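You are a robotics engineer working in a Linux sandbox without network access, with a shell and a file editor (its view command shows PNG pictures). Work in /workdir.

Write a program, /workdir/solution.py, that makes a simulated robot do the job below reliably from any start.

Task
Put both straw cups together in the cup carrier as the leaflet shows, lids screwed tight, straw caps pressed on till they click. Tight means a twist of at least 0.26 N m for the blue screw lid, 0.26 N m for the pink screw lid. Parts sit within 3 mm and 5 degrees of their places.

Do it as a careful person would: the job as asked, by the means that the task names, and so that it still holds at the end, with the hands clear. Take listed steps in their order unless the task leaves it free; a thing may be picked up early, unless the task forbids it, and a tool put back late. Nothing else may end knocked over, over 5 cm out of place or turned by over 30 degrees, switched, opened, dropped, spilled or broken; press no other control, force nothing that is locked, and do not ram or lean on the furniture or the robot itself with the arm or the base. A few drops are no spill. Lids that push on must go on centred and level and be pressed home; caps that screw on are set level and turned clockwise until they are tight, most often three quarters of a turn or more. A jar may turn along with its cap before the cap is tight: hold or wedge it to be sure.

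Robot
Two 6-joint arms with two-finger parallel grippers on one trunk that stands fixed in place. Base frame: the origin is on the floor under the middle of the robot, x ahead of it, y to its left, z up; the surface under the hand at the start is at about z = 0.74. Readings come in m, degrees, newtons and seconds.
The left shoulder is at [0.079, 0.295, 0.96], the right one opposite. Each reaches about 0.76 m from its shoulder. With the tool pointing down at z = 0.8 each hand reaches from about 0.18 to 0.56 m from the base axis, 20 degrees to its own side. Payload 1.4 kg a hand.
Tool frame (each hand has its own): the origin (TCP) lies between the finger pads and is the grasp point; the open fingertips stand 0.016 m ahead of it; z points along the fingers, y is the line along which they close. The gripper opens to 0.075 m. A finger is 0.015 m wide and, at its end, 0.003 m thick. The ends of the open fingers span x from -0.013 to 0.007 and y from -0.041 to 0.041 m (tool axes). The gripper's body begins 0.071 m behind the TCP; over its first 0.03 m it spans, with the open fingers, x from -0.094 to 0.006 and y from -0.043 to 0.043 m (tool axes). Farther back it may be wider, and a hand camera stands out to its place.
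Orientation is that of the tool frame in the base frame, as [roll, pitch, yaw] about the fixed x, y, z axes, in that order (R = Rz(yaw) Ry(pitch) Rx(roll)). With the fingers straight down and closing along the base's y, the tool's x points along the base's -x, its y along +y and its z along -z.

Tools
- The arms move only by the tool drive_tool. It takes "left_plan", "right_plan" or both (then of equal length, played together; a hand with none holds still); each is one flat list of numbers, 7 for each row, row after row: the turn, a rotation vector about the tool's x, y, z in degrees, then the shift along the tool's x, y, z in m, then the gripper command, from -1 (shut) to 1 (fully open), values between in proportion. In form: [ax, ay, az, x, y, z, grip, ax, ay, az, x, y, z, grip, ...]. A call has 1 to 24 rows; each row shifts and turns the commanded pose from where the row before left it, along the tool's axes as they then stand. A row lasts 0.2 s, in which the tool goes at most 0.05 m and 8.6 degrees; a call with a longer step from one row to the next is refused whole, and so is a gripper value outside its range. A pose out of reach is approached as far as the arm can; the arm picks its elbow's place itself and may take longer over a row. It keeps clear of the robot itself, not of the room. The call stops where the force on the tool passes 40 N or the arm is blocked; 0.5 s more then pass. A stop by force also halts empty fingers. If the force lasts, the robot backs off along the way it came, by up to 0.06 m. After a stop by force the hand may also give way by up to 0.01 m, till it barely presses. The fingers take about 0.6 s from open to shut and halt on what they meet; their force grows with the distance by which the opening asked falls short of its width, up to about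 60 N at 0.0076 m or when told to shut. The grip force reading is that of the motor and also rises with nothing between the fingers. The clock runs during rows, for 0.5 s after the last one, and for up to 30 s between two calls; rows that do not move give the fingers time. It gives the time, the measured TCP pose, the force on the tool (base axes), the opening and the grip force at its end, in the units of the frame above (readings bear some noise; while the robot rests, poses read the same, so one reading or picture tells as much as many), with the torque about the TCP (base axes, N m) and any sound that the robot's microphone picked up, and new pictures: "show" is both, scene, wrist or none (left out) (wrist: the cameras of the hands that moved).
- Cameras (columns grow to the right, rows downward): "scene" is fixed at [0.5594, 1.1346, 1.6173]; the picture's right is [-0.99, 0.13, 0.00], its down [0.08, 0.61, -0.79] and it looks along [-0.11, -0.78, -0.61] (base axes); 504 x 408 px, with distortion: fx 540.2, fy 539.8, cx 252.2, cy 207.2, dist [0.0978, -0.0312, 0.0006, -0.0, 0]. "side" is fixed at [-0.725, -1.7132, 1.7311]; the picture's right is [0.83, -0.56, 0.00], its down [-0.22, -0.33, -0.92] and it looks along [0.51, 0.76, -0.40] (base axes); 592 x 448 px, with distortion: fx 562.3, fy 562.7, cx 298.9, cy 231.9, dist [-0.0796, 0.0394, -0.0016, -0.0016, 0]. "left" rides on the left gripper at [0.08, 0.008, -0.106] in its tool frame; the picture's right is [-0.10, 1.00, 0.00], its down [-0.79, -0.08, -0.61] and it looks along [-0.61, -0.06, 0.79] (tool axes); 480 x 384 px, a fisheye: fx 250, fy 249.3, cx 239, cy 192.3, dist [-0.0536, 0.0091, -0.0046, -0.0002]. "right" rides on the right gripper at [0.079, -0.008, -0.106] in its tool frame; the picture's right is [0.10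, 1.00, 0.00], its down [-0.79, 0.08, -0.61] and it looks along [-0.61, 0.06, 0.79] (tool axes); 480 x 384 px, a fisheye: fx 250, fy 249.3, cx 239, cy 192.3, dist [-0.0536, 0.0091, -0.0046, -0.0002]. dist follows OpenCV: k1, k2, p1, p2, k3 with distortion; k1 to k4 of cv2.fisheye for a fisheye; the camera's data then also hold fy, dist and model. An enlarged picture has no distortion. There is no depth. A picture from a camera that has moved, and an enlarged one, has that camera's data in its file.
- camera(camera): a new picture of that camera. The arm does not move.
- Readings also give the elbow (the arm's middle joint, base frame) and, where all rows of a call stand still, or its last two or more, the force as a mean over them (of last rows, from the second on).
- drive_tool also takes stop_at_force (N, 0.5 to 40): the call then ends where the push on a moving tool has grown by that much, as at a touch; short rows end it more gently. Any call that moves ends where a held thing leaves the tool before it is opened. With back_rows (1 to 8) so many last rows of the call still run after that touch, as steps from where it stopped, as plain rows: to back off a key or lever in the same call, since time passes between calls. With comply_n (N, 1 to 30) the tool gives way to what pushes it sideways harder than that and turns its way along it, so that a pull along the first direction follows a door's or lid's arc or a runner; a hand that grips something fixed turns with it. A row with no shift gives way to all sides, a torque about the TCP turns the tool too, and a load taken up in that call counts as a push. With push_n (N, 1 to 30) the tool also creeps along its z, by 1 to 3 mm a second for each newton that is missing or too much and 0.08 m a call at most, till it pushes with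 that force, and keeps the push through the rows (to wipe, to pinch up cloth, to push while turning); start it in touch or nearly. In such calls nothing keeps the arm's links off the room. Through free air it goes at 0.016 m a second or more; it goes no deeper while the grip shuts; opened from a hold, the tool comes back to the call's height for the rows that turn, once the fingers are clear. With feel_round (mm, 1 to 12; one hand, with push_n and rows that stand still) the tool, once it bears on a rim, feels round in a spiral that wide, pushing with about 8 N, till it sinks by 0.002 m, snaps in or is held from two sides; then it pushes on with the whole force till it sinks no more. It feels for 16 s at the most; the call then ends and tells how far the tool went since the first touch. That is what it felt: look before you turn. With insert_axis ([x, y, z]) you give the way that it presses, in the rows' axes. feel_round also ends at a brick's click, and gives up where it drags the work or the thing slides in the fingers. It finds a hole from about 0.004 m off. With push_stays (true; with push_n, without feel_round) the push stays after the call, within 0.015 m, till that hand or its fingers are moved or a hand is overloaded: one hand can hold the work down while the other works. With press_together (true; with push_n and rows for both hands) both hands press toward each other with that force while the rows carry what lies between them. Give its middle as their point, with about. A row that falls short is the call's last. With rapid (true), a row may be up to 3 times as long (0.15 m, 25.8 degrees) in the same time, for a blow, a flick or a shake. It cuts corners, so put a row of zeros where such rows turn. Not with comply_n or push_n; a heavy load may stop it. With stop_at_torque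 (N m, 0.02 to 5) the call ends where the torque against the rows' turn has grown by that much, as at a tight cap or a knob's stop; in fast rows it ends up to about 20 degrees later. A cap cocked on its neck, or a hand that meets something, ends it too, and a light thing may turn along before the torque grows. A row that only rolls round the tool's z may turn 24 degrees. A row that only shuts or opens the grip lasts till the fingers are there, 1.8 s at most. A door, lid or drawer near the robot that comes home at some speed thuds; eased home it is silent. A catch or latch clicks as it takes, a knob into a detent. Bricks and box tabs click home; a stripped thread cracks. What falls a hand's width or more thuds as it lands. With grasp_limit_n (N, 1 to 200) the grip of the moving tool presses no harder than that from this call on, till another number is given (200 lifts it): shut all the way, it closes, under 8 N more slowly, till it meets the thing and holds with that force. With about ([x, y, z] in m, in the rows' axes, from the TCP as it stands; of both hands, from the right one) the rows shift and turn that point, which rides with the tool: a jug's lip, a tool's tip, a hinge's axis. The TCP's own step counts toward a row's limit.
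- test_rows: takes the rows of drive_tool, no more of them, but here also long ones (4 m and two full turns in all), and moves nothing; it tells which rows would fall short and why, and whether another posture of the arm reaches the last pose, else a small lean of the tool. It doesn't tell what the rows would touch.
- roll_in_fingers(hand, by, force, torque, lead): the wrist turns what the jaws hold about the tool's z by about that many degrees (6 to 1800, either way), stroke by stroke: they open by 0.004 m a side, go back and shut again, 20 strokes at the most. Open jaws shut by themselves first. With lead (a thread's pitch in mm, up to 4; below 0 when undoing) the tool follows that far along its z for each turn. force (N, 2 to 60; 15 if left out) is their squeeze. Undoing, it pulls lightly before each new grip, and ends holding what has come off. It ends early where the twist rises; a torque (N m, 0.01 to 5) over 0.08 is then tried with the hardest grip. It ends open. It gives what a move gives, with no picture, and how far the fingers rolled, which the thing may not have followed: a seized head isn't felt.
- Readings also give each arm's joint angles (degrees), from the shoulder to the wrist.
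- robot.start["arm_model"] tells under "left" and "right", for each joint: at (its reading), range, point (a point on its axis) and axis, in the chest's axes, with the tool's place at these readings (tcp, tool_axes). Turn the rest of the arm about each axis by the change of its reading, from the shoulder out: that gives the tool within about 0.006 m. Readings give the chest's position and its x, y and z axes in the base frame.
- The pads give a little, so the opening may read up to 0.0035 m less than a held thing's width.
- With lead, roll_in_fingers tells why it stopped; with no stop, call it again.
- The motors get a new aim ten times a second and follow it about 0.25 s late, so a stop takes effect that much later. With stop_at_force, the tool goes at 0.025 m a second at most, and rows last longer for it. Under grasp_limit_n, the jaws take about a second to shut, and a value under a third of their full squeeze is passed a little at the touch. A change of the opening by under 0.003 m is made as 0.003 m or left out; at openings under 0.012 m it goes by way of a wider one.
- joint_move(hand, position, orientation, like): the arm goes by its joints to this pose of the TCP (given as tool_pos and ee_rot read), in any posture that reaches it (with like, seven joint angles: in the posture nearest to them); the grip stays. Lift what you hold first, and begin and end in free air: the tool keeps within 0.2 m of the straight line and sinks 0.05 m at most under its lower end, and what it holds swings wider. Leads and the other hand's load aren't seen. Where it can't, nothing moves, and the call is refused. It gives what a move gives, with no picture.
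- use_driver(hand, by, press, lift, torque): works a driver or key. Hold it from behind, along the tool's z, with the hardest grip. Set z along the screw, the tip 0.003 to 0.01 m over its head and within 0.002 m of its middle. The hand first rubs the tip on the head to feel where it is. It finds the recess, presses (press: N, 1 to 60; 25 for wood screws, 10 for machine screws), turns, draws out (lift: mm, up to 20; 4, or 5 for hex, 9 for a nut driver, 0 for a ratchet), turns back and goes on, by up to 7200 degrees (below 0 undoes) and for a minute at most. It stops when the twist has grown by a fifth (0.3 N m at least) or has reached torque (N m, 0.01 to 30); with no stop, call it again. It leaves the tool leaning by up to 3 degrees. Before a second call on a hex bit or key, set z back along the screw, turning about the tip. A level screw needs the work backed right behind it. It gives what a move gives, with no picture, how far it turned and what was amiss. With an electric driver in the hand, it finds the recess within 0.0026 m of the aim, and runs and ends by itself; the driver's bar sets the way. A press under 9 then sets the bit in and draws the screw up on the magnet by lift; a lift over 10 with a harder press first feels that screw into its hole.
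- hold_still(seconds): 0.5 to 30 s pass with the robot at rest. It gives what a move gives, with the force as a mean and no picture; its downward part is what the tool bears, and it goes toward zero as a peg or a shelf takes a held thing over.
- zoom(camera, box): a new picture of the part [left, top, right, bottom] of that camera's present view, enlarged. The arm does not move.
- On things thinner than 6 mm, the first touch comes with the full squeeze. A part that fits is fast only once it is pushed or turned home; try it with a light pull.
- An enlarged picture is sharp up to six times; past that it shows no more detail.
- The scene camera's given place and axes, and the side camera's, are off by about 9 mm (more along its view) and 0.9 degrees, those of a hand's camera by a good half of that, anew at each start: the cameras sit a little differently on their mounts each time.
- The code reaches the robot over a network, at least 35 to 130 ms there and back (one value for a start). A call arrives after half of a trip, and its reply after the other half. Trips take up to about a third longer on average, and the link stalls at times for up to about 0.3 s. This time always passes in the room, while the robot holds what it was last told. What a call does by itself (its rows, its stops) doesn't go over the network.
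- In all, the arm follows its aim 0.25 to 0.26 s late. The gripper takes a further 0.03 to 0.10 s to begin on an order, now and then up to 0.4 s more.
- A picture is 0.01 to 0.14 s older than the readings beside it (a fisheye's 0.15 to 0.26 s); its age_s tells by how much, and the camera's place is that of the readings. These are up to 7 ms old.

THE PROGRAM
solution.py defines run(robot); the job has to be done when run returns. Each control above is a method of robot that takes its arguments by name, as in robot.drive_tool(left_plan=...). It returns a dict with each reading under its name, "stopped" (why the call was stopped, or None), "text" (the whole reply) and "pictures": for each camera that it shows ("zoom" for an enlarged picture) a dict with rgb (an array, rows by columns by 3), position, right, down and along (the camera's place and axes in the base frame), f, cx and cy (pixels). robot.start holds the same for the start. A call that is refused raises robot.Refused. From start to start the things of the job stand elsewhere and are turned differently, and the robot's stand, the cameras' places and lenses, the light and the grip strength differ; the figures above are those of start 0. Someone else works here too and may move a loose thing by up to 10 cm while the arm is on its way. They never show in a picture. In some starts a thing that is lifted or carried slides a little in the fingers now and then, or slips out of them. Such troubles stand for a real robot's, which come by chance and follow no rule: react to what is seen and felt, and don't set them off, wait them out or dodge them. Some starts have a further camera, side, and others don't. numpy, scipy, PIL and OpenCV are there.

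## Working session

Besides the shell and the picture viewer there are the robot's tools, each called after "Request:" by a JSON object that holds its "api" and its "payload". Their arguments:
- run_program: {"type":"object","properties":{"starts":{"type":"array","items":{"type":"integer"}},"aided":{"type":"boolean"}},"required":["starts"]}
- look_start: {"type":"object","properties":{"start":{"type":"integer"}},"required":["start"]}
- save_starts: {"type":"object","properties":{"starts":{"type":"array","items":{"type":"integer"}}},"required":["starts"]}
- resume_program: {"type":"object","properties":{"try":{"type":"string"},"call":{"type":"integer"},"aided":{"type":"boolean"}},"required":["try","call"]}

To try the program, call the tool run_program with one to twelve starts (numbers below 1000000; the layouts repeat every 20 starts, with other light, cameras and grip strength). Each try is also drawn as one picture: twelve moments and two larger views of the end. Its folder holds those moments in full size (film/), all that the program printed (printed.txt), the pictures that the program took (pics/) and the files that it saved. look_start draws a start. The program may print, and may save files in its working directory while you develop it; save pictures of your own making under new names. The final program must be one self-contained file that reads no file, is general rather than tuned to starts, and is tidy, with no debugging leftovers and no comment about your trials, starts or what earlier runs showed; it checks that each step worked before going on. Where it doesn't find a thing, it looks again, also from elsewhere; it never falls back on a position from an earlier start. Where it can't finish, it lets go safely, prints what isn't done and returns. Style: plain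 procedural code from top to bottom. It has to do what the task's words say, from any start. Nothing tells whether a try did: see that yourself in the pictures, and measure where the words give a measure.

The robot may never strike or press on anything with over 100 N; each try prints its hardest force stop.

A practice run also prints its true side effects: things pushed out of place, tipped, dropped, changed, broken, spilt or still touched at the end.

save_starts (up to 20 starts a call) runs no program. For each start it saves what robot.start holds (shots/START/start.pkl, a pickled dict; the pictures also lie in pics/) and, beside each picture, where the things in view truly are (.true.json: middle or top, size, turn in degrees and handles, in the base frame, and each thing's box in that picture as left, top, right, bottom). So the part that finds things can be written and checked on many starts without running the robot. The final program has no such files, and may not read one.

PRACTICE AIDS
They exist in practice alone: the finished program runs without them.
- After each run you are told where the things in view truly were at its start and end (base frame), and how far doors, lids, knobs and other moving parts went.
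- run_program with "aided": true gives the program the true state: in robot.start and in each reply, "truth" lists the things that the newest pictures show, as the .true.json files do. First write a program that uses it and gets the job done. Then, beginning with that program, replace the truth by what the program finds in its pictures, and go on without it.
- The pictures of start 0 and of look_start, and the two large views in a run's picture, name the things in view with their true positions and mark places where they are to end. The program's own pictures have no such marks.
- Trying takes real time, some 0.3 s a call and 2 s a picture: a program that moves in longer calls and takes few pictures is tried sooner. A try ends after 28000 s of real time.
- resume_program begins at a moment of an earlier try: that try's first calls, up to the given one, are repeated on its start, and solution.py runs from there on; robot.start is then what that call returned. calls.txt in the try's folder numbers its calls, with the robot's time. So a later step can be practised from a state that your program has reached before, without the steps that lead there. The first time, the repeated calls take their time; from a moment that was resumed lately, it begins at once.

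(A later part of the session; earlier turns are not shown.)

```bash
cd /workdir; cat src/e_find.py
```

```text
# ---------------------------------------------------------------- finding things

WANTED = {"carrier": ("carrier", "white"), "stand": ("stand", "wood"), "leaflet": ("leaflet", "white"),
          **{f"{colour} {kind}": (kind, "white" if kind == "basket" else colour) for colour in COLOURS for kind in PROFILE}}
BASE = {f"{colour} {kind}": f"{colour} {base}" if base else "carrier" for colour in COLOURS
        for kind, base in zip(PROFILE, (None, "bumper", "cup", "cup", "lid", "straw"))}
WORK_AREA = (np.array([0.18, -0.64]), np.array([0.85, 0.64]))
LYING_LEAN = {"basket": 3.7, "straw": 1.4}
LEAFLET_LEAN = 60
STRAW_HOLE = np.array([0.03, 0, 0.005])
# Where the left hand first looks from, the right one opposite: x, y, z, tip outward, turn.
SURVEY = [(0.34, 0.39, 0.975, 0, 0), (0.48, 0.37, 0.99, 15, 0), (0.47, 0.14, 0.99, 15, 0),
          (0.35, 0.13, 0.98, 0, 0), (0.36, 0.17, 0.95, 10, -75)]
SEARCH_SPOTS = [np.array([x, y, TABLE]) for x in (0.28, 0.46, 0.64) for y in (-0.5, -0.25, 0, 0.25, 0.5)]


def resting(kind, spot, heading=0, tip=0):
    """The pose of a round part on the table, tipped by 0, 90 or 180 degrees toward a heading."""
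    radii, heights = np.transpose(PROFILE[kind]) / 1000
    R = about("z", heading) @ about("y", tip - (tip == 90) * LYING_LEAN.get(kind, 0))
    lowest = (heights * R[2, 2] - radii * np.hypot(*R[:2, 2])).min()
    return np.array([*(spot[:2] - R[:2, 2] * heights[-1] / 2), TABLE - lowest]), R


def patches(view, colour, height):
    """The patches of a colour as they would lie at a height: middle, area and heading of each."""
    picture, camera = view["pictures"][0], compose(view["tool"], view["mount"])
    if colour not in picture:
        tone = tones(picture["image"])[..., CHANNEL[colour]]
        if colour == "white":
            tone = cv2.morphologyEx(tone, cv2.MORPH_TOPHAT, np.ones((13, 13)))
        picture[colour] = []
        for level in (0.35, 0.6, 0.9):
            mask = cv2.morphologyEx(((tone > level) & picture["free"]).view(np.uint8), cv2.MORPH_CLOSE, np.ones((5, 5)))
            outlines = cv2.findContours(mask, cv2.RETR_LIST, cv2.CHAIN_APPROX_SIMPLE)[0]
            picture[colour] += [outline[:, 0] for outline in outlines if cv2.contourArea(outline) > 20]
    for outline in picture[colour]:
        points = on_level(picture, camera, outline, TABLE + height)[:, :2]
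        m = cv2.moments(cv2.convexHull(1000 * points.astype(np.float32)))
        spot = np.array([m["m10"], m["m01"]]) / max(m["m00"], 1) / 1000
        slant = np.linalg.norm(spot - camera[0][:2]) / (camera[0][2] - TABLE - height)
        if slant < 1.6 and (spot > WORK_AREA[0]).all() and (spot < WORK_AREA[1]).all():
            yield spot, m["m00"], np.degrees(np.arctan2(2 * m["mu11"], m["mu20"] - m["mu02"])) / 2, slant


def guesses(view, kind, colour, tips):
    """Poses that a thing may have, going by the patches of colour in a view."""
    if kind == "carrier":
        for label, side in zip(COLOURS, (-1, 1)):
            for spot, area, heading, _ in patches(view, label, CARRIER[2] / 1000):
                for R in (about("z", heading), about("z", heading + 180)) if 300 < area < 1000 else ():
                    yield np.r_[spot, TABLE] - R @ [side * POCKET[0] / 1000, np.mean(LABEL[1:]) / 1000, 0], R
    elif kind == "leaflet":
        R = about("z", -90) @ about("x", LEAFLET_LEAN)
        for label, across in zip(COLOURS, LEAFLET_DISC):
            disc = R @ [across / 1000, LEAFLET_DISC[2] / 1000, 0]
            for spot, area, _, _ in patches(view, label, disc[2]):
                if 1000 < area < 5000 and spot[0] > 0.55:
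                    yield np.r_[spot - disc[:2], TABLE], R
    elif kind == "stand":
        for spot, area, heading, _ in patches(view, colour, STAND[2] / 2000):
            if 5000 < area < 18000:
                yield np.r_[spot, TABLE], about("z", heading)
    else:
        width, length = 2 * max(PROFILE[kind])[0], PROFILE[kind][-1][1]
        for tip in tips:
            for spot, area, heading, slant in patches(view, colour, (width if tip == 90 else length) / 2000):
                if tip == 90 and 0.4 < area / (width * length * np.hypot(1, slant)) < 1.7:
                    for turn in range(0, 360, 180 if length > 1.5 * width else 60):
                        yield resting(kind, spot, heading + turn, tip)
                elif tip != 90 and kind != "straw" and 0.45 < area / (0.79 * width ** 2 + width * length * slant) < 1.5:
                    yield resting(kind, spot, 0, tip)
        for spot, area, _, _ in patches(view, colour, length / 1000) if kind in ("cup", "basket") and 0 in tips else ():
            if 0.3 < area / (0.79 * width ** 2) < 1.4:
                yield resting(kind, spot)


def perches(name):
    """What a part may rest on other than the table, and its poses there."""
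    kind, base = things[name]["kind"], BASE.get(name)
    if kind == "straw" and not lost("stand"):
        for side in (-1, 1):
            yield "stand", (compose(things["stand"]["pose"], (STRAW_HOLE * [side, 1, 1], np.eye(3)))[0], np.eye(3))
    if "in_hand" in things[name] and not lost(base):
        for lift in (0, ENTRY[kind] / 2, ENTRY[kind]):
            yield base, shifted(seat_of(name), lift * UP)


def overlaps(item):
    """Whether an item on the table stands where a known thing does."""
    spot = np.r_[middle(item), 0.004][None]
    return not item["on"] and any(distances(spot, boxes_of({name: thing})).min() < 0 for name, thing in known().items())


def search(views, name, tips=(0,)):
    """Fit a thing wherever the views suggest it. Returns the fitted items that hold up."""
    made_ready(views)
    (kind, colour), tried, found = WANTED[name], [], []
    axis, others = 2 if kind in PROFILE else 0, list(known(views[0]["hand"]).values())
    for on, pose in [*perches(name), *((None, pose) for view in views for pose in guesses(view, kind, colour, tips))]:
        item = dict(kind=kind, colour=colour, pose=pose, on=on, pivot=PROFILE[kind][-1][1] / 2000 if axis else 0)
        if overlaps(item) or not on and any(np.linalg.norm(pose[0] - p) < 0.012 and angle(pose[1][:, axis], R[:, axis]) < 25
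                                            for p, R in tried):
            continue
        item["doubt"] = freedom(item, 1.5 if on else 12, 20) + (on == BASE.get(name, "")) * doubt_of([4, 4, 0], [2, 2, 4])
        near = sorted(views, key=lambda view: -in_sight(view, item))
        tried.append(pose)
        for count in (1, 4)[:len(views)]:
            item.update(pose=pose, views=[dict(view) for view in near[:count]])
            fit(item["views"], made_ready(item["views"]), [item], 5 if on == "stand" else 12, others)
            if support(item) < 0.3 or overlaps(item):
                break
        else:
            found.append(dict(item, name=name))
        tried.append(item["pose"])
    return found


def in_sight(view, thing):
    """A measure of how well a view shows a thing."""
    camera, picture = compose(view["tool"], view["mount"]), view["pictures"][0]
    points = edges_of(thing, camera[0])[0][::4]
    u, v = np.clip(pixels(picture, camera, points), 0, np.array(picture["free"].shape[::-1]) - 1).astype(int).T
    clear = picture["free"][v, u] & ~hidden(points, camera[0], known().values())
    return clear.sum() / max(1, len(clear)) / np.linalg.norm(middle(thing) - camera[0])


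def merit(item):
    """How well an item fits; those on the neighbouring tables count for less."""
    return item["fitting"].sum() / (item["shown"].sum() + 40) - 4 * max(0, abs(item["pose"][0][1]) - 0.57)


def anchor(views):
    """Find the carrier with each hand, which ties both to one map. Returns whether that worked."""
    best = []
    for hand in HANDS:
        found = [item for view in views if view["hand"] == hand for item in search([view], "carrier")]
        best.append(max(found, key=merit, default=None))
        if best[-1] is None or merit(best[-1]) < 0.45:
            return False
    things["carrier"].update(pose=best[0]["pose"], lost=False, doubt=freedom(best[0], 0.1, 0.1))
    for item in best:
        view = item["views"][0]
        tool = compose(things["carrier"]["pose"], compose(inverse(item["pose"]), view["tool"]))
        doubt = made_ready([view])
        view["tool"] = tool
        learn([fix_from(view, doubt, fit([view], doubt, [dict(things["carrier"])], 5))])
    return True


def refit(views, widest):
    """Fit all known things and the views together, and learn the arms' errors anew from that."""
    made_ready(views)
    for view in views:
        view["expected"] = view["read"]
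    postures, present = [view["posture"] for view in views], known().values()
    items = [dict(thing, doubt=freedom(thing, 40, 10)) for thing in present]
    doubt = covariance(postures, postures)
    information = np.linalg.inv(fit(views, doubt, items, widest))
    information[:len(doubt), :len(doubt)] -= np.linalg.inv(doubt + 1e-12 * np.eye(len(doubt)))
    blocks = [information[i:i + 6, i:i + 6] for i in range(0, len(information), 6)]
    errors.clear()
    learn([dict(view["posture"], information=block, evidence=block @ twist_between(view["read"], view["tool"]))
           for view, block in zip(views, blocks)])
    for thing, item, block in zip(present, items, blocks[len(views):]):
        thing.update(pose=item["pose"], doubt=np.linalg.inv(block) + freedom(thing, 1, 0.5))


def identify(views, names, tips=None):
    """Put into the map those of some lost things that the views show, the surest first."""
    found = []
    for name in names:
        found += search(views, name, tips or ((90,) if things[name]["kind"] == "cap" else (0,)))
    for item in sorted(found, key=lambda item: -merit(item) - 0.06 * (upright(item) and item["kind"] != "cap")):
        name = item["name"]
        trace("   cand", name, item["on"], item["pose"][0], item["pose"][1][:, 2], round(merit(item), 2), item["shown"])
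        if things[name]["lost"] and merit(item) > 0.4 and not overlaps(item):
            put(name, item["pose"])
            things[name].update(on=item["on"], lost=False, sought=False, pivot=0, doubt=freedom(item, 3, 5))
            jostled(name)


def survey(robot):
    """Look over the table with both hands and make the map."""
    for name, (kind, colour) in WANTED.items():
        things[name] = dict(kind=kind, colour=colour, pose=(np.array([0.45, 0, 0]), np.eye(3)), doubt=np.zeros((6, 6)),
                            on=None, held=None, lost=True)
    views = [view_of(hand, [robot.start["pictures"][hand]]) for hand in HANDS]
    for offset in (0, -0.03, 0.02):
        for x, y, z, tip, turn in SURVEY:
            goals = {hand: (np.array([x + offset, y * SIDE[hand], z + abs(offset)]),
                            about("z", turn * SIDE[hand]) @ about("y", -tip) @ FINGERS_DOWN) for hand in HANDS}
            move_freely(robot, {hand: dense([arms[hand]["q"], joints_for(hand, goals[hand])]) for hand in HANDS}, still=2)
            views += [take_view(robot, hand) for hand in HANDS]
        for hand in HANDS:
            calibrate_camera(hand, [view["raw"][0] for view in views if view["hand"] == hand], WIDE_OPEN)
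        if anchor(views):
            break
    else:
        raise Trouble("the carrier is nowhere to be seen")
    refit(views, 12)
    for kinds in (("leaflet", "stand", "cup", "bumper", "lid"), ("leaflet", "stand", *PROFILE)):
        identify(views, [name for name, thing in things.items() if thing["lost"] and thing["kind"] in kinds])
        refit(views, 7)


def outlook(spot):
    """The hand and the tool pose that give the best close view of a spot."""
    options, others = [], [thing for thing in known().values() if np.linalg.norm(middle(thing) - spot) > 0.01]
    for hand in [hand for hand in HANDS if held_by(hand)] or HANDS:
        world, load, out = obstacles(hand), load_spheres(hand), spot - arm_base(hand)
        for tip, turn, height in product((0, 15, 30, 45), (0, -35, 35, -80, 80), (0.17, 0.24, 0.31)):
            R = about("z", np.degrees(np.arctan2(out[1], out[0])) + turn) @ about("y", -tip) @ FINGERS_DOWN
            sight, behind = R @ about("y", -13)[:, 2], R @ arms[hand]["mount"][0]
            eye = spot + sight * (TABLE + height + behind[2] - spot[2]) / sight[2]
            cost, joints = joint_strain(hand, [(eye - behind, R)])
            if cost < np.inf and clearance(hand, joints[0], arms[hand]["gap"], world, load=load) > 0.025:
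                cost += 40 * np.linalg.norm(eye - spot) + 6 * hidden(spot[None], eye, others)[0]
                options.append((cost + abs(joints[0] - arms[hand]["q"]).max() / 60, hand, (eye - behind, R)))
    return min(options, key=lambda option: option[0], default=(0, None, None))[1:]


def find(robot, name):
    """Look for a thing, first where it was and then all over the table, until a close view shows it."""
    thing = things[name]
    spots = sorted(SEARCH_SPOTS, key=lambda spot: np.linalg.norm(spot - middle(thing)))
    if middle(thing)[2] > TABLE:
        spots.insert(0, middle(thing))
    for _ in range(len(spots)):
        spot = spots.pop(0)
        hand, pose = outlook(spot)
        if hand:
            park(robot, other_hand(hand))
            travel(robot, hand, pose)
            thing["lost"] = True
            look(robot, hand, (spot, EXTENT[thing["kind"]] + 0.025))
        if not thing["lost"]:
            if np.linalg.norm(middle(thing) - spot) < 0.02:
                return
            spots.insert(0, middle(thing))
    raise Trouble(f"the {name} is nowhere to be seen")
```

```bash
cd /workdir; cat src/f_plan.py
```

```text
# ---------------------------------------------------------------- choosing grips
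# A part is pinched across its axis at some height, a little ahead of the TCP. Tilt is the angle
# between the fingers and that axis, spin the turn about it. A lying cap that can't be reached so
# is pinched askew, and laid down elsewhere.

Grip = namedtuple("Grip", "hand height tilt skew", defaults=[0])

PINCH = 0.009
PINCH_HEIGHT = {"bumper": 0.025, "cup": 0.066, "basket": 0.075, "lid": 0.012, "straw": 0.1245, "cap": 0.011}
WIDTH = {"bumper": 0.059, "cup": 0.052, "basket": 0.047, "lid": 0.058, "straw": 0.008, "cap": 0.018}
# How high a part's foot sits over that of the part it goes on, and how far above that it meets the opening.
SEAT = {"bumper": 0.005, "cup": 0.004, "basket": 0.0244, "lid": 0.082, "straw": -0.054, "cap": 0.1145}
ENTRY = {"bumper": 0.0116, "cup": 0.028, "basket": 0.0696, "lid": 0.0215, "straw": 0.084, "cap": 0.0155}
HOVER = 0.04
TILTS = range(-180, 180, 5)
SKEW_COST = {0: 0, 90: 3, 30: 8, 60: 8, 120: 8, 150: 8}


def point_on(pose, height):
    return pose[0] + height * pose[1][:, 2]


def seat_of(name):
    """The pose that a part has when it is home on its base."""
    kind, (p, R) = things[name]["kind"], things[BASE[name]]["pose"]
    if kind == "bumper":
        across = POCKET[0] * (-1 if things[name]["colour"] == "blue" else 1)
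        p = p + R @ [across / 1000, POCKET[1] / 1000, 0]
    return p + SEAT[kind] * UP, np.eye(3)


def way_out(kind, base):
    """How far a part must be lifted to be clear of what it rests on."""
    return ENTRY[kind] + 0.015 if base not in (None, "stand") else 0.05 if base else 0.03


def axis_frame(R):
    """A round part's orientation with a spin that depends on its axis alone."""
    if R[2, 2] > 0.7:
        return swing(UP, R[:, 2])
    if R[2, 2] < -0.7:
        return swing(-UP, R[:, 2]) @ about("y", 180)
    return about("z", np.degrees(np.arctan2(R[1, 2], R[0, 2]))) @ about("y", angle(R[:, 2], UP))


def grasp_pose(pose, grip, spin):
    """The tool pose for a grip on a part, with the fingertips kept off the table."""
    R = about("z", grip.skew) @ axis_frame(pose[1]) @ about("z", spin) @ about("y", -grip.tilt) @ FINGERS_DOWN
    p = point_on(pose, grip.height) - PINCH * R[:, 2]
    return p + max(0, TABLE + 0.001 - p[2] - 0.0155 * R[2, 2] + 0.006 * abs(R[2, 0])) * UP, R


def opening(kind, skew=0):
    return min(WIDE_OPEN, WIDTH[kind] + (0.027 if skew else 0.018))


def joint_strain(hand, poses):
    """The joints for some tool poses, and what speaks against them; infinite where they can't be had."""
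    joints, room = [], 90
    for pose in poses:
        joints.append(joints_for(hand, pose))
        room = min(room, joint_room(joints[-1]))
        if room < 3:
            return np.inf, joints
    return max(0, 14 - room) ** 2 / 25 + (joints[0][4] / 45) ** 2 + (joints[0][5] / 100) ** 2, joints


def crowding(hand, joints, gap, world, touching):
    free = 1000 * min(clearance(hand, q, gap, world, touching) for q in joints)
    return max(0, 24 - free) ** 2 / 40 if free > 3 else np.inf


def grips_at(name, pose, base, grips):
    """For each of the grips that can hold a part at a pose on a base, and over it: the least cost and its spin."""
    kind, touching, best = things[name]["kind"], [name] + stack_under(base), {}
    others = [thing for other, thing in known().items() if other not in touching]
    worlds = {hand: obstacles(hand, [name]) for hand in HANDS}
    lifts = np.array([0, 1, 0.5]) * max(HOVER, way_out(kind, base))
    watched = point_on(pose, ENTRY[kind] if base else PINCH_HEIGHT[kind])
    for grip in grips:
        hand, options = grip.hand, []
        for spin in range(-180, 180, 15 if abs(pose[1][2, 2]) > 0.7 else 180):
            tool = grasp_pose(pose, grip, spin)
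            if tool[1][2, 2] < 0.4:
                options.append((*joint_strain(hand, [shifted(tool, lift * UP) for lift in lifts]), spin, tool))
        for cost, joints, spin, tool in sorted(options, key=lambda option: option[0]):
            if cost >= best.get(grip, [np.inf])[0]:
                break
            eye = compose(shifted(tool, lifts[1] * UP), arms[hand]["mount"])[0]
            cost += crowding(hand, joints, opening(kind, grip.skew), worlds[hand], touching)
            cost += 6 * hidden(watched[None], eye, others)[0] + ((angle(tool[1][:, 2], -UP) - 10) / 35) ** 2
            if cost < best.get(grip, [np.inf])[0]:
                best[grip] = cost, spin
    return best


def best_transfer(here, there):
    """The cost of the cheapest grip that serves at two places, and that grip; infinite if there is none."""
    return min([(here[grip][0] + there[grip][0] + SKEW_COST[grip.skew], grip) for grip in here if grip in there],
               default=(np.inf, None))


def free_spots(name):
    """Roomy places on the table within easy reach, the best first."""
    world = obstacles("left", [name])
    spots = np.array([(x, y) for x in np.arange(0.27, 0.6, 0.025) for y in np.arange(-0.45, 0.46, 0.025)])
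    room = np.array([distances(np.array([[*spot, TABLE + 0.01, 0], [*spot, TABLE + 0.09, 0]]), world).min() for spot in spots])
    near = np.linalg.norm(spots - things[name]["pose"][0][:2], axis=1)
    merit = np.minimum(room, 0.11) - 0.15 * np.hypot(spots[:, 0] - 0.38, 0.5 * spots[:, 1]) - 0.05 * near
    chosen = []
    for i in np.argsort(-merit):
        if room[i] > 0.03 + max(WIDTH[things[name]["kind"]], PROFILE[things[name]["kind"]][-1][1] / 1000) / 2:
            if all(np.linalg.norm(spots[i] - other) > 0.09 for other in chosen):
                chosen.append(spots[i])
    return chosen[:8]


def plan_move(name):
    """The grip and spin with which to pick a part, and where to lay it down first if that grip can't take it home."""
    part = things[name]
    kind, pose = part["kind"], part["pose"]
    height = PINCH_HEIGHT[kind]
    if pose[1][2, 2] < -0.7:
        height = min(height, PROFILE[kind][-1][1] / 1000 - 0.018)
    grips = [Grip(hand, height, tilt) for hand in HANDS for tilt in TILTS]
    here, home = grips_at(name, pose, part["on"], grips), grips_at(name, seat_of(name), BASE[name], grips)
    (cost, grip), relay = best_transfer(here, home), None
    if cost > 12:
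        if kind == "cap" and abs(pose[1][2, 2]) < 0.7:
            here.update(grips_at(name, pose, part["on"], [g._replace(skew=skew) for g in grips for skew in SKEW_COST if skew]))
        grips = sorted(here, key=lambda g: here[g][0] + SKEW_COST[g.skew])[:25] + list(home)
        rests = [] if upright(part) else [(heading, 90) for heading in range(0, 360, 30)]
        rests += [(0, 0)] * (kind not in ("straw", "cap"))
        for spot in free_spots(name):
            for rest in rests:
                place = resting(kind, spot, *rest)
                there = grips_at(name, place, None, set(grips))
                first, candidate = best_transfer(here, there)
                total = first + 6 + min(40, best_transfer(there, home)[0])
                if total < cost:
                    cost, grip, relay = total, candidate, place
            if relay and cost < 14 + here[grip][0] + SKEW_COST[grip.skew]:
                break
    if cost == np.inf:
        raise Trouble("no hand can move it")
    trace("plan", name, round(cost, 1), grip, here[grip][1], relay and relay[0])
    return grip, here[grip][1], relay


def stroke_spins(name, grip):
    """The spins, in clockwise order, of the longest stroke that a grip can give a lid."""
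    world, free, runs = obstacles(grip.hand, [name]), {}, [[]]
    for spin in range(0, 360, 10):
        cost, joints = joint_strain(grip.hand, [grasp_pose(things[name]["pose"], grip, spin)])
        free[spin] = (cost < np.inf and joint_room(joints[0]) > 7
                      and crowding(grip.hand, joints, WIDE_OPEN, world, stack_under(name)) < 5)
    for spin in range(720, 0, -10):
        runs += [runs.pop() + [spin]] if free[spin % 360] else [[]]
    return max(runs, key=len)
```

```bash
cd /workdir; cat src/g_skills.py src/h_job.py
```

```text
# ---------------------------------------------------------------- picking and setting

BUMPER_SQUEEZED = 0.051
GRIP_FORCE = {"cup": 30, "basket": 25, "lid": 40, "straw": 35, "cap": 30}
TOLERANCE = {"bumper": 0.001, "cup": 0.001, "basket": 0.001, "lid": 0.0008, "straw": 0.0006, "cap": 0.0006}
# How far over its seat a part may come to rest before it is let go or fastened.
PROUD = {"bumper": 0, "cup": 0, "basket": 0.004, "lid": 0.0055, "straw": 0, "cap": 0.001}
# Where to aim, in millimetres across and along the jaws, as one try follows another.
AIMS = [(0, 0), (0, 0), (1, 0), (-1, 0), (0, 1), (0, -1), (2, 0), (-2, 0)]


def pinch_point(tool):
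    return tool[0] + PINCH * tool[1][:, 2]


def close_up(name, point):
    return point, WIDTH[things[name]["kind"]] / 2 + 0.018


def reach(robot, hand, goal, within):
    """Move to a pose through free air, and again while the readings say that it was missed."""
    for _ in range(3):
        if np.linalg.norm(pinch_point(true_pose(hand)) - pinch_point(goal)) < within:
            break
        move(robot, hand, goal)


def expect(robot, name, hand, *spots):
    """Look at a part that stands somewhere."""
    if name not in look(robot, hand, *spots):
        things[name]["lost"] = True
        raise Trouble("it is not where it was")


def holding(hand, kind):
    return kind == "bumper" or arms[hand]["gap"] > WIDTH[kind] - 0.0055


def pinch(robot, name, grip, force):
    """Shut the fingers on a part, which then rides with the hand."""
    part, hand = things[name], grip.hand
    if part["kind"] == "bumper":
        set_gap(robot, hand, BUMPER_SQUEEZED)
    else:
        shut(robot, hand, force)
    if not holding(hand, part["kind"]):
        part["lost"] = True
        raise Trouble("the fingers missed it")
    p, R = compose(inverse(true_pose(hand)), part["pose"])
    part.update(held=hand, grip=grip, in_hand=(p - point_on((p, R), grip.height) * [0, 1, 0], R), pivot=grip.height, loose=3)


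def let_go(robot, name, gap):
    part = things[name]
    hand = part["held"]
    part.update(held=None, pivot=0, doubt=freedom(part, 2, 8))
    jostled(name)
    set_gap(robot, hand, gap)


def approach(robot, name, grip, spin):
    """Bring the open fingers round a part."""
    hand = grip.hand

    def over(height):
        return shifted(grasp_pose(things[name]["pose"], grip, spin), height * UP)

    park(robot, other_hand(hand))
    arms[hand]["grip"] = 2 * opening(things[name]["kind"], grip.skew) / WIDE_OPEN - 1
    travel(robot, hand, over(HOVER))
    expect(robot, name, hand, (pinch_point(over(0)), 0.05))
    if np.linalg.norm((true_pose(hand)[0] - over(0)[0])[:2]) > 0.004:
        move(robot, hand, over(0.8 * HOVER))
    move(robot, hand, over(0.002))
    expect(robot, name, hand)
    reach(robot, hand, over(0), 0.0016)


def check_hold(robot, name, *spots):
    """Look at a held part and make sure that it is still there. Returns the names of the things seen."""
    part = things[name]
    hand, kind = part["held"], part["kind"]
    seen = look(robot, hand, *spots) if holding(hand, kind) else []
    if name not in seen and part["loose"] < 1 and holding(hand, kind):
        part["loose"] = 3
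        seen = look(robot, hand, *spots)
    if not holding(hand, kind) or kind == "bumper" and name not in seen:
        part.update(pose=resting(kind, pinch_point(true_pose(hand))), lost=True)
        let_go(robot, name, opening(kind))
        raise Trouble("it has slipped out of the fingers")
    return seen


def held_pose(name):
    return compose(true_pose(things[name]["held"]), things[name]["in_hand"])


def pick(robot, name, grip, spin):
    """Grip a part and lift it clear."""
    part = things[name]
    approach(robot, name, grip, spin)
    pinch(robot, name, grip, GRIP_FORCE.get(part["kind"]))
    jostled(name)
    lift, part["on"] = way_out(part["kind"], part["on"]), None
    move(robot, grip.hand, shifted(true_pose(grip.hand), lift * UP), 0.07)
    check_hold(robot, name, close_up(name, held_pose(name)[0]))


def tool_for(name, pose, like):
    """The tool pose, turned much like another, that puts a held part at a pose."""
    p, R = things[name]["in_hand"]
    turned = swing(like[1] @ R[:, 2], pose[1][:, 2]) @ like[1]
    return pose[0] - turned @ p, turned


def withdraw(robot, name):
    """Let go of a part, take the fingers up and see how it has come to rest."""
    part = things[name]
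    hand, height = part["held"], PINCH_HEIGHT[part["kind"]]
    let_go(robot, name, max(arms[hand]["gap"], WIDTH[part["kind"]]) + 0.014)
    rise(robot, hand, 0.035)
    if part["on"]:
        part.update(pivot=height, doubt=doubt_of([2, 2, 0], [2, 2, 2]))
    expect(robot, name, hand, close_up(name, point_on(part["pose"], height)))


def set_down(robot, name, places):
    """Leave a held part on the table, at the first of some poses that the hand can reach."""
    part = things[name]
    hand, grip = part["held"], part["grip"]
    for pose in places:
        for _, spin in grips_at(name, pose, None, [grip]).values():
            travel(robot, hand, shifted(grasp_pose(pose, grip, spin), 0.025 * UP))
            check_hold(robot, name)
            follow(robot, {hand: line(hand, shifted(grasp_pose(pose, grip, spin), -0.001 * UP))}, 0.04)
            part["pose"] = pose
            withdraw(robot, name)
            return
    raise Trouble("there is no place to set it down")


def put_aside(robot, name):
    """Leave a held part at any free place, standing if it can stand."""
    kind, spots = things[name]["kind"], free_spots(name)
    rests = [(heading, 90) for heading in range(0, 360, 30)]
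    rests.insert(len(rests) * (kind == "straw"), (0, 0))
    set_down(robot, name, (resting(kind, spot, *rest) for rest in rests for spot in spots))


def landing(name, aim):
    """Where a held part's foot lands beside a point if the shoulder alone lowers it, and its height over it.

    Also how a degree of each joint changes these three, and the foot's shift for each metre of height.
    """
    hand, foot = things[name]["held"], held_pose(name)[0]
    points, axes, _ = chain(hand, joints_for(hand, true_pose(hand)))
    moves = np.radians(np.cross(axes, foot - points))
    arc = moves[1] / moves[1, 2]
    along_arc = np.eye(3) - np.outer(arc * [1, 1, 0], UP)
    return along_arc @ (foot - aim), moves @ along_arc.T, arc


def nudge(robot, hand, offset, effects):
    """Cancel a small offset with the one or two joints that can do so most exactly."""
    options = []
    for joints in [*combinations((0, 2, 3, 4, 5), 1), *combinations((0, 2, 3, 4, 5), 2)]:
        turns, lever = np.zeros(6), effects[list(joints), :2]
        turns[list(joints)] = np.linalg.solve(lever @ lever.T + 0.0004 ** 2 * np.eye(len(joints)), -lever @ offset[:2])
        after = offset + turns @ effects
        slop = (turns != 0) * np.where(turns * arms[hand]["lag"] > 0, 0.04, 0.1) * np.linalg.norm(effects[:, :2], axis=1)
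        spoilt = np.r_[after[:2], slop, 0.0003 * turns, max(0, abs(after[2] - 0.0045) - 0.002)]
        options.append((spoilt @ spoilt, turns))
    turns = min(options, key=lambda option: option[0])[1]
    trace("   nudge", 1000 * offset, turns)
    turn_joints(robot, hand, turns)
    arms[hand]["aim"] = arms[hand]["q"] + arms[hand]["lag"] + SAG


def watch_mouth(robot, name):
    """Look at a held part and at the opening that it is to enter. Returns where that is."""
    rim = ENTRY[things[name]["kind"]]
    seen = check_hold(robot, name, close_up(name, point_on(seat_of(name), rim)))
    if lost(BASE[name]) or not set(seen) & set(stack_under(BASE[name])):
        things["carrier"]["lost"] = True
        raise Trouble("its place is not where it was")
    return point_on(seat_of(name), rim)


def align(robot, name, like, bias):
    """Bring a held part just over its opening, looking at both until they line up."""
    hand, kind = things[name]["held"], things[name]["kind"]
    for _ in range(5):
        aim = watch_mouth(robot, name) + bias
        offset, _, arc = landing(name, aim)
        miss, lean = np.hypot(*offset[:2]), angle(held_pose(name)[1][:, 2], UP)
        trace("align", name, 1000 * offset, round(lean, 1), "in hand", 1000 * things[name]["in_hand"][0])
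        if miss > 0.045:
            raise Trouble("its place has moved")
        if miss > 0.004 or lean > 2.5 or not 0.001 < offset[2] < 0.008:
            over = tool_for(name, (aim + 0.0045 * arc, np.eye(3)), like)
            if miss > 0.005 or lean > 4:
                move(robot, hand, shifted(over, 0.007 * UP))
            move(robot, hand, over, 0.05)
        elif miss < TOLERANCE[kind]:
            return
        for _ in range(3):
            offset, effects, _ = landing(name, aim)
            if np.hypot(*offset[:2]) < 0.6 * TOLERANCE[kind]:
                break
            nudge(robot, hand, offset, effects)


def enter(robot, name, like):
    """Lower a lined-up part into its opening and on to its seat. Returns whether it got there."""
    part = things[name]
    hand, kind = part["held"], part["kind"]
    mouth = point_on(seat_of(name), ENTRY[kind])
    for most in (0.016, 0.004):
        offset, effects, _ = landing(name, mouth)
        if offset[2] > -0.0045:
            turn_joints(robot, hand, np.eye(6)[1] * -min(0.006 + offset[2], most) / effects[1, 2])
    for depth in (0.006, 0.018)[:1 + (ENTRY[kind] > 0.04)]:
        if depth > 0.006:
            follow(robot, {hand: line(hand, tool_for(name, (mouth - depth * UP, np.eye(3)), like))}, 0.04)
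        part["loose"] = 0.7
        jostled(BASE[name], 0.7)
        mouth = watch_mouth(robot, name)
        miss = held_pose(name)[0] - mouth
        trace("entering", name, 1000 * miss, arms[hand]["force"])
        if miss[2] > -depth / 2 or np.hypot(*miss[:2]) > 0.005:
            return False
    for _ in range(2):
        follow(robot, {hand: line(hand, tool_for(name, shifted(seat_of(name), -0.001 * UP), like))}, 0.06)
        trace("down", name, 1000 * (held_pose(name)[0] - seat_of(name)[0]), arms[hand]["force"])
        if (held_pose(name)[0] - seat_of(name)[0])[2] < PROUD[kind] + 0.003:
            return True
    return False


def lift_out(robot, name):
    """Take a held part up till it is clear of its opening."""
    part = things[name]
    above = held_pose(name)[0] - seat_of(name)[0]
    lift = way_out(part["kind"], BASE[name]) - above[2] if np.hypot(*above[:2]) < 0.05 else 0
    rise(robot, part["held"], max(lift, 0.012))
    part["loose"] = 3
    jostled(BASE[name])


def insert(robot, name):
    """Carry a held part to its opening, put it in and let go."""
    part, seat = things[name], seat_of(name)
    axis = part["in_hand"][1][:, 2]
    grip = part["grip"]._replace(tilt=np.degrees(np.arctan2(-axis[0], -axis[2])))
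    ways = {} if grip.skew else grips_at(name, seat, BASE[name], [grip])
    if not ways:
        raise Trouble("this grip does not reach its place")
    like = grasp_pose(seat, grip, ways[grip][1])
    peek = -0.03 * like[1][:, 2] * [1, 1, 0] * (part["kind"] == "cap")
    travel(robot, part["held"], tool_for(name, shifted(seat, way_out(part["kind"], BASE[name]) * UP + peek), like))
    part["loose"] = 3
    jaws = unit(like[1][:, 1] * [1, 1, 0])
    for across, along in AIMS:
        align(robot, name, like, (across * np.cross(UP, jaws) + along * jaws) / 1000)
        if enter(robot, name, like):
            part.update(pose=shifted(seat_of(name), (part["kind"] == "lid") * PROUD["lid"] * UP), on=BASE[name])
            withdraw(robot, name)
            return
        lift_out(robot, name)
    raise Trouble("it does not go in")


def settled(name):
    """Whether a part rests on its seat. If so, the map takes the part's height and axis from that."""
    part, seat = things[name], seat_of(name)[0]
    kind, height = part["kind"], PINCH_HEIGHT[part["kind"]]
    miss, lean = point_on(part["pose"], height) - seat - height * UP, angle(part["pose"][1][:, 2], UP)
    if part["on"] == BASE[name]:  # dev
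        trace("settled?", name, 1000 * miss, round(lean, 1))
    if part["on"] != BASE[name] or np.hypot(*miss[:2]) > 0.004 or abs(miss[2] - PROUD[kind] / 2) > PROUD[kind] / 2 + 0.004 or lean > 5:
        return False
    miss[2] = np.clip(miss[2], 0, PROUD[kind]) * (kind == "lid" and not part.get("tight"))
    part.update(pose=(seat + miss, np.eye(3)), pivot=0, doubt=freedom(part, 1))
    return True


# ---------------------------------------------------------------- fastening

TIGHT = 0.26
MOST_TURNING = 1500


def screw(robot, name):
    """Turn a lid clockwise, stroke by stroke, until it resists with more than the twist that counts as tight.

    Each stroke ends under a firm push, which holds the cup by the friction of its foot. The twist is
    read against that of the first stroke, where the lid still runs free.
    """
    lid = things[name]
    grips = [Grip(hand, PINCH_HEIGHT["lid"], tilt) for hand in HANDS for tilt in range(0, 50, 10)]
    strokes = {grip: stroke_spins(name, grip) for grip in grips}
    grip = max(grips, key=lambda grip: min(len(strokes[grip]), 20) - abs(grip.tilt - 10) / 10)
    if len(strokes[grip]) < 7 or lid.setdefault("turned", 0) > MOST_TURNING:
        raise Trouble("it cannot be turned tight")
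    hand, first, last, firm = grip.hand, strokes[grip][0], strokes[grip][-1], 32
    trace("screw", grip, first, last)

    def at(spin):
        return grasp_pose(lid["pose"], grip, spin)

    def arc(start, end):
        return {hand: [joints_for(hand, at(spin)) for spin in np.linspace(start, end, 2 + int(abs(end - start) / 3))]}

    approach(robot, name, grip, first)
    while True:
        pinch(robot, name, grip, 60)
        follow(robot, arc(first, last + 45), still=0, force=10)
        push, twists = firm, []
        press(robot, hand, push, at(last + 45))
        for spin in (last + 30, last + 15, last):
            push += np.clip(firm - arms[hand]["force"][2], -6, 6)
            follow(robot, arc(spin + 15, spin), still=2, force=push)
            twists.append(arms[hand]["torque"][2])
            trace("   firm", round(push), arms[hand]["force"], arms[hand]["torque"])
        unload(robot, hand, at(last))
        twist = np.mean(twists[1:]) - lid.setdefault(grip, min(np.mean(twists[1:]), 0.2))
        lid.update(turned=lid["turned"] + first - last, tight=twist > TIGHT + 0.03)
        trace("stroke", lid["turned"], round(twist, 2), lid["pose"][0])
        if lid["tight"] or lid["turned"] > MOST_TURNING:
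            break
        firm = 35 if twist > 0.15 else firm
        let_go(robot, name, WIDE_OPEN)
        move_freely(robot, arc(last, first))
        lid["doubt"] = doubt_of([0, 0, 0], [2, 2, 2])
        expect(robot, name, hand)
        reach(robot, hand, at(first), 0.0016)
    lid["pose"] = seat_of(name)
    withdraw(robot, name)


def click(robot, name):
    """Take a cap anew from above and press it down, ever harder, until it is heard to snap on."""
    cap = things[name]
    ways = grips_at(name, cap["pose"], cap["on"], [Grip(hand, 0.013, tilt) for hand in HANDS for tilt in range(-20, 60, 5)])
    if not ways:
        raise Trouble("no hand can press it")
    grip = min(ways, key=lambda grip: ways[grip][0] + abs(grip.tilt - 5) / 5)
    hand = grip.hand
    trace("click", grip, ways[grip])
    approach(robot, name, grip, ways[grip][1])
    pinch(robot, name, grip, 50)
    pose = true_pose(hand)
    for force in (12, 20, 28, 34, 39):
        press(robot, hand, force, pose)
        trace("   press", force, arms[hand]["force"])
        if snapped() or arms[hand]["force"][2] > 34:
            break
    unload(robot, hand, pose)
    withdraw(robot, name)


def snapped():
    return any("snap" in sound or "click" in sound for sound in heard)


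# ---------------------------------------------------------------- the job

def recover(robot, name):
    """After a trouble, free the fingers unless they carry the part, and take the hands up."""
    part = things[name]
    if part["held"] and not part["on"]:
        lift_out(robot, name)
        check_hold(robot, name)
        return
    if part["held"]:
        let_go(robot, name, opening(part["kind"]))
    for hand in HANDS:
        if true_pose(hand)[0][2] < TABLE + 0.22:
            set_gap(robot, hand, max(arms[hand]["gap"], opening(part["kind"])))
            rise(robot, hand, 0.04)


def advance(robot, name, stuck):
    """Do the next thing that a part needs. Returns whether it needs nothing more."""
    part = things[name]
    for other in (stack_under(BASE[name]) + stack_under(name))[::-1]:
        if things[other]["lost"] or other == name and not part["held"] and not upright(part):
            find(robot, other)
    if part["held"]:
        (put_aside if stuck else insert)(robot, name)
        return False
    for other, thing in things.items():
        if thing["lost"] and not thing.get("sought") and other != "leaflet":
            thing["sought"] = True
            find(robot, other)
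    part["home"] = settled(name)
    if not part["home"]:
        grip, spin, relay = plan_move(name)
        pick(robot, name, grip, spin)
        heard.clear()
        if relay:
            set_down(robot, name, [relay])
        else:
            insert(robot, name)
    elif part["kind"] == "lid" and not part.get("tight"):
        screw(robot, name)
    elif part["kind"] == "cap" and not snapped():
        click(robot, name)
    else:
        return True
    return False


def assemble(robot, name):
    """Get a part home and fastened, starting afresh after each trouble. Returns whether that worked."""
    troubles = 0
    for _ in range(14):
        try:
            if troubles:
                recover(robot, name)
            done, troubles = advance(robot, name, troubles >= 3), 0
            trace("STATE", name, done)
            if done:
                return True
        except (Trouble, robot.Refused, np.linalg.LinAlgError) as trouble:
            print(f"{name}: {trouble}")
            troubles += 1
    with suppress(Trouble, robot.Refused):
        recover(robot, name)
        if things[name]["held"]:
            put_aside(robot, name)
    with suppress(Trouble, robot.Refused):
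        if things[name]["held"]:
            things[name]["lost"] = True
            let_go(robot, name, WIDE_OPEN)
    return False


def run(robot):
    for hand in HANDS:
        q = joints_read(robot.start, hand)
        arms[hand] = dict(q=q, aim=q + SAG, lag=np.zeros(6), travel=np.zeros(6), gap=WIDE_OPEN, grip=1.0,
                          mount=nominal_mount(hand))
    undone = [f"{colour} {kind}" for kind in PROFILE for colour in COLOURS]
    try:
        survey(robot)
        trace("STATE", "surveyed")
        for name in list(undone):
            if (BASE[name] == "carrier" or things[BASE[name]].get("home")) and assemble(robot, name):
                undone.remove(name)
        for hand in HANDS:
            park(robot, hand)
    except (Trouble, robot.Refused) as trouble:
        print(trouble)
    print("Not done: " + ", ".join(undone) if undone else "Both cups are together.")
```

```bash
cd /workdir; cat dev/hook.py dev/load.py dev/mk.sh dev/final.sh dev/log.sh; cat dev/t33.py dev/t36.py dev/mock.py
```

```text
import pickle,time,re,os
np.set_printoptions(precision=2,suppress=True,linewidth=170,legacy='1.25')
DEV=dict(n=0,t=0,log=[],truth=[],t0=time.time(),limit=1100,troubles=0,most=4)
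import sys,types
_m=types.ModuleType('gripmod'); _m.Grip=Grip; Grip.__module__='gripmod'; sys.modules['gripmod']=_m
def light_state():
    return dict(things=things,arms=arms,fixes=errors.get('fixes'),heard=heard,n=DEV['n'])
def trace(*a):
    print(f"[{DEV['n']} {DEV['t']:.0f}s]",*a)
    if a[0]=='STATE':
        pickle.dump(light_state(),open(f'state_{DEV["n"]}.pkl','wb'))
        if a[1] in BASE: truth(a[1])
    if a[0] in('align','entering','stroke'): truth(*([a[1],BASE[a[1]]] if a[1] in BASE else [f'{c} {k}' for c in COLOURS for k in('lid','cup')]))
def load_state(path):
    s=pickle.load(open(path,'rb')); things.update(s['things']); arms.update(s['arms']); heard[:]=s['heard']; DEV['n']=s['n']
    errors.clear(); learn(s['fixes'])
def truth(*names):
    names=['basket' if 'basket' in n else n.replace(' lid',' screw lid').replace(' cap',' straw cap') for n in names]
    out=[f"{t['name']} {t['centre'][:2]} z{t['foot_top_z'][0]} yaw {t['yaw']:.0f} t{t['tilt']}" for n in names for t in DEV['truth'] if t['name'].endswith(n)]
    if out: print('        truth',' | '.join(out))
class Spy:
    def __init__(s,robot): s.r=robot; s.start=robot.start; s.Refused=robot.Refused
    def __getattr__(s,name):
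        def call(**kw):
            if DEV['t']>DEV['limit'] or DEV['troubles']>DEV['most']: raise RuntimeError('dev limit')
            r=getattr(s.r,name)(**kw); DEV['n']+=1; DEV['t']=r.get('time_s',DEV['t'])
            if r.get('truth') and name=='camera': DEV['truth']=r['truth']
            extra=[l for l in r['text'].split('\n') if not re.match(r'(time_s|left|right|chest|[\d.]+ times)',l) and l.strip()]
            if extra and name not in('camera','zoom'): trace('   TEXT',' | '.join(extra)[:300])
            DEV['log'].append((DEV['n'],name,{k:v for k,v in r.items() if k not in('pictures','truth','text')},{h:arms[h]['aim'].copy() for h in arms}))
            return r
        return call
_take_in,_fit=take_in,fit
def fit(views,doubt,items,*a):
    DEV['items']=items; return _fit(views,doubt,items,*a)
def take_in(view):
    pickle.dump((light_state(),view,DEV['truth']),open(f'view_{DEV["n"]:03d}.pkl','wb'))
    m=_take_in(view); d=twist_between(view['expected'],view['tool'])
    trace('  look',view['hand'][0],'innov',np.r_[np.degrees(d[:3]),1000*d[3:]].round(1),' '.join(f"{i['name'].replace('blue ','b').replace('pink ','p')}:{i['shown'][0]}/{support(i):.1f}" for i in DEV['items'] if i['shown'][0]>=10),'MISSING %s'%m if m else '')
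    return m
def guarded(f):
    def run(robot):
        robot=Spy(robot)
        try: f(robot)
        finally:
            pickle.dump(DEV['log'],open('log.pkl','wb')); trace('real',round(time.time()-DEV['t0']))
    return run
def go_on(robot,path,first):
    load_state(path); names=[f'{c} {k}' for k in PROFILE for c in COLOURS]
    for name in names[names.index(first[0]):names.index(first[-1])+1]:
        if 'bumper' in name or things[BASE[name]].get('home'): assemble(robot,name)
_recover=recover
def recover(robot,name):
    DEV['troubles']+=1; return _recover(robot,name)
import sys,glob,pickle,json,time
sys.path.insert(0,'/workdir/dev')
for _f in sorted(glob.glob('/workdir/src/*.py')): exec(compile(open(_f).read(),_f,'exec'))
from mont import mont
exec(open('/workdir/dev/common.py').read())
V='-v' in sys.argv
def trace(*a):
    if V: print(*a)
def truth_of(start):
    seen={}
    for f in glob.glob(f'/workdir/shots/{start%20}/pics/*.true.json'):
        for t in json.load(open(f))['things']: seen[(t['name'],tuple(t['centre']))]=t
    return from_truth([seen[k] for k in sorted(seen)])
def set_state(s):
    things.clear(); things.update(s['things']); arms.update(s['arms']); errors.clear(); learn(s['fixes'])

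import types
_m=types.ModuleType('gripmod'); _m.Grip=Grip; Grip.__module__='gripmod'; sys.modules['gripmod']=_m
np.set_printoptions(precision=2,suppress=True,linewidth=190,legacy='1.25')
#!/bin/bash
# dev build: mk.sh [experiment]
cd /workdir; cat src/*.py dev/hook.py $1 > solution.py; echo "run = guarded(run)" >> solution.py; python3 -m py_compile solution.py
#!/bin/bash
cd /workdir; python3 - <<'P'
import glob,re
s=''.join(open(f).read() for f in sorted(glob.glob('src/*.py')))
s=re.sub(r'\n *if [^\n]*:\n *trace\([^\n]*(?=\n {4}\S)','',s) if False else s
s=''.join(l for l in s.splitlines(True) if not l.lstrip().startswith('trace(') and not l.rstrip().endswith('# dev'))
open('solution.py','w').write(s.rstrip('\n')+'\n')
P
python3 -m py_compile solution.py; python3 -m pyflakes solution.py 2>/dev/null; wc solution.py
#!/bin/bash
# log.sh run [from] [to]: condensed log
grep -v "cand\|TEXT stops so far: [0-9]*\(, the hardest at [0-9]* N\)\?$" runs/$1/printed.txt | cut -c1-${W:-170} | grep -v "${X:-  look \|in hand [bp]\|nudge\|truth}" | sed 's/ in hand .*//; s/Grip(hand=//; s/height=//; s/, skew=0//'
exec(open('/workdir/dev/load.py').read())
def build(upto):
    for kind in PROFILE:
        for c in COLOURS:
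            name=f'{c} {kind}'
            things[name].update(pose=seat_of(name),on=BASE[name])
            if name==upto: return
def sph(h,q,gap): return np.vstack(arm_spheres(h,q,gap))
def gapbetween(a,b): return (cdist(a[:,:3],b[:,:3])-a[:,3:]-b[:,3]).min()
for s in [int(a) for a in sys.argv[1:] if a[0]!='-']:
    for c in COLOURS:
        r=pickle.load(open(f'/workdir/shots/{s}/start.pkl','rb')); init_arms(r); things.clear(); things.update(truth_of(s))
        if len([k for k in things if k!='leaflet'])<14: print(s,'incomplete'); continue
        build(f'{c} lid'); t0=time.time(); best=(-1,)
        for holder in HANDS:
            turner=other_hand(holder); H=[];T=[]
            w=obstacles(holder)
            for height in (.045,.055,.065,.072):
                for tilt in (-75,-70,-65,-60,-55,-50,40,45,50,55,60,65,70):
                    for spin in range(-180,180,10):
                        q=joints_for(holder,grasp_pose(things[f'{c} cup']['pose'],Grip(holder,height,tilt),spin))
                        if joint_room(q)<5: continue
                        f=min(clearance(holder,q,.07,w,stack_under(f'{c} lid')+[f'{c} basket']),
                              .012+distances(arm_spheres(holder,q,.052)[1],w)[np.isin(w['names'],[f'{c} lid',f'{c} bumper'])].min())
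                        if f>.004: H.append((f,height,tilt,spin,sph(holder,q,.052),q))
            w=obstacles(turner,[f'{c} lid'])
            for tilt in (-45,-30,-15,0,15,30,45,55,65):
                for spin in range(-180,180,15):
                    qs=[joints_for(turner,grasp_pose(things[f'{c} lid']['pose'],Grip(turner,.013,tilt),spin+d)) for d in (0,-25)]
                    if min(map(joint_room,qs))<5 or abs(qs[0]-qs[1]).max()>60: continue
                    f=min(clearance(turner,q,.075,w,stack_under(f'{c} lid')+[f'{c} basket']) for q in qs)
                    if f>.004: T.append((f,tilt,spin,np.vstack([sph(turner,q,.075) for q in qs]),qs[0]))
            for h in sorted(H,key=lambda x:-x[0])[:80]:
                for t in T:
                    if min(h[0],t[0])>best[0]:
                        g=min(h[0],t[0],gapbetween(h[4],t[3]))
                        if g>best[0]: best=(g,holder[0],len(H),(1000*h[0],*h[1:4]),(1000*t[0],*t[1:3]),h[5].round(0),t[4].round(0))
        print(s,c,things[f'{c} cup']['pose'][0][:2],f'{1000*best[0]:.0f}',*[np.round(b,3) if isinstance(b,tuple) else b for b in best[1:]],f'{time.time()-t0:.0f}s',flush=True)
exec(open('/workdir/dev/t29.py').read())
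# replay: error of (held part - base) against the truth, in views near the mouth
def tname(n): return {'carrier':'cup carrier','stand':'straw stand'}.get(n,'fruit basket' if 'basket' in n else n.replace(' lid',' screw lid').replace(' cap',' straw cap'))
def true_of(tr,n,near):
    c=[np.array(t['centre']) for t in tr if t['name']==tname(n)]
    return min(c,key=lambda x:np.linalg.norm(x-near)) if c else None
for a in sys.argv:
    if '=' in a: exec(a)
E={}; miss=0; tot=0; t0=time.time()
for run_ in [a for a in sys.argv[1:] if a[0]=='0']:
    for f in sorted(glob.glob(f'/workdir/runs/{run_}/view_*.pkl')):
        n=int(f[-7:-4])
        if run_=='019_start40' and (137<=n<=142 or 320<n<355): continue
        v,tr=load_view(f); h=held_by(v['hand'])
        if not h or things[h]['on'] or np.linalg.norm((held_pose(h)[0]-seat_of(h)[0])[:2])>.03 or lost(BASE[h]): continue
        m=take_in(v); b=BASE[h]; tot+=1; miss+=b not in v['seen']
        A,B=true_of(tr,h,middle(things[h])),true_of(tr,b,middle(things[b]))
        if A is None or B is None: continue
        e=1000*((middle(dict(things[h],pose=held_pose(h)))-middle(things[b]))-(A-B))
        if b=='carrier':
            T=[t for t in tr if t['name']=='cup carrier'][0]; e=1000*((middle(dict(things[h],pose=held_pose(h)))-middle(things[b]))@things[b]['pose'][1]-(A-B)@about('z',T['yaw']))
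        f=unit((middle(things[b])-compose(v['tool'],v['mount'])[0])*[1,1,0]) if b!='carrier' else np.array([1.,0,0]); e=np.array([e@f,e@np.cross(UP,f),e[2]])
        z=1000*(held_pose(h)[0]-seat_of(h)[0])[2]-1000*ENTRY[things[h]['kind']]
        E.setdefault(things[h]['kind']+(' in' if z<-1 else ''),[]).append(e)
        if '-p' in sys.argv or np.linalg.norm(e)>3.5: print(run_,n,h,round(z,1),e.round(1),round(angle(held_pose(h)[1][:,2],UP),1),[t['tilt'] for t in tr if np.allclose(t['centre'],A)],m if b in m else '')
for k,e in E.items(): e=np.array(e); print(f'{k:10s}',len(e),'mean',e.mean(0).round(1),'sd',e.std(0).round(1),'xy rms',np.sqrt((e[:,:2]**2).sum(1).mean()).round(2),'max',np.hypot(*e[:,:2].T).max().round(1))
e=np.vstack(list(E.values())); print('all xy',np.sqrt((e[:,:2]**2).sum(1).mean()).round(2),'z',np.sqrt((e[:,2]**2).mean()).round(2),'base unseen',miss,'of',tot,f'{time.time()-t0:.0f}s')
exec(open('/workdir/dev/load.py').read())
s=int(sys.argv[1]); r=pickle.load(open(f'/workdir/shots/{s}/start.pkl','rb'))
d=pickle.load(open(glob.glob(f'/workdir/runs/01[567]_start{s+20}/survey.pkl')[0],'rb'))
T=from_truth(sorted(d['truth'],key=lambda t:-t['centre'][1]))
for k,v in truth_of(s).items(): T.setdefault(k,v)
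rng=np.random.default_rng(0); FAIL=float(sys.argv[2]) if len(sys.argv)>2 and sys.argv[2]!='-v' else 0
class R:
    class Refused(Exception): pass
    start=r; t=0; n=0; pics=0
    def __init__(s):
        s.q={h:joints_read(r,h) for h in HANDS}; s.cmd={h:tool_at(h,s.q[h]+SAG) for h in HANDS}; s.gap={h:.075 for h in HANDS}
    def drive_tool(s,**k):
        out=dict(stopped=None,text='')
        for h in HANDS:
            rows=np.reshape(k.get(h+'_plan',[]),(-1,7)); F=0
            for row in rows:
                assert np.linalg.norm(row[:3])<=8.6 and np.linalg.norm(row[3:6])<=.05 and len(rows)<=24
                s.cmd[h]=compose(s.cmd[h],(row[3:6],rot(np.radians(row[:3])))); a=joints_for(h,s.cmd[h])-SAG
                s.q[h]=np.clip(s.q[h],a-FRICTION*1.1,a+FRICTION*1.1)
                s.gap[h]=(row[6]+1)/2*.075 if row[6]>-1 else WIDTH[CUR[0].split()[1]]-.001
            if len(rows): s.t+=.2*len(rows)+.5
            p,Rm=tool_at(h,s.q[h]); tq=.45 if 'lid' in CUR[0] and things[CUR[0]].get('turned',0)>300 else .05
            out.update({h+'_tool_pos':p,h+'_ee_rot':Rotation.from_matrix(Rm).as_euler('xyz',degrees=True),h+'_finger_gap':s.gap[h],h+'_ft_force':[0,0,30],h+'_torque':[0,0,tq]})
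        if 'cap' in CUR[0] and things[CUR[0]]['held'] and things[CUR[0]]['on']: out['heard']='snap'
        if things and rng.random()<FAIL: out['stopped']='mock stop'
        s.n+=1; return out
CUR=['blue bumper']; _as=assemble
def assemble(robot,name):
    CUR[0]=name; ok=_as(robot,name); print(name,ok,f'{robot.t:.0f}s',robot.n,robot.pics); return ok
def survey(robot): things.update(T)
def look(robot,hand,*spots):
    robot.pics+=1+len(spots)
    for t in things.values():
        t['lost']=False
        if t['held']: t['pose']=compose(true_pose(hand),t['in_hand'])
    return [n for n in things if rng.random()>=FAIL]
run(R())
```

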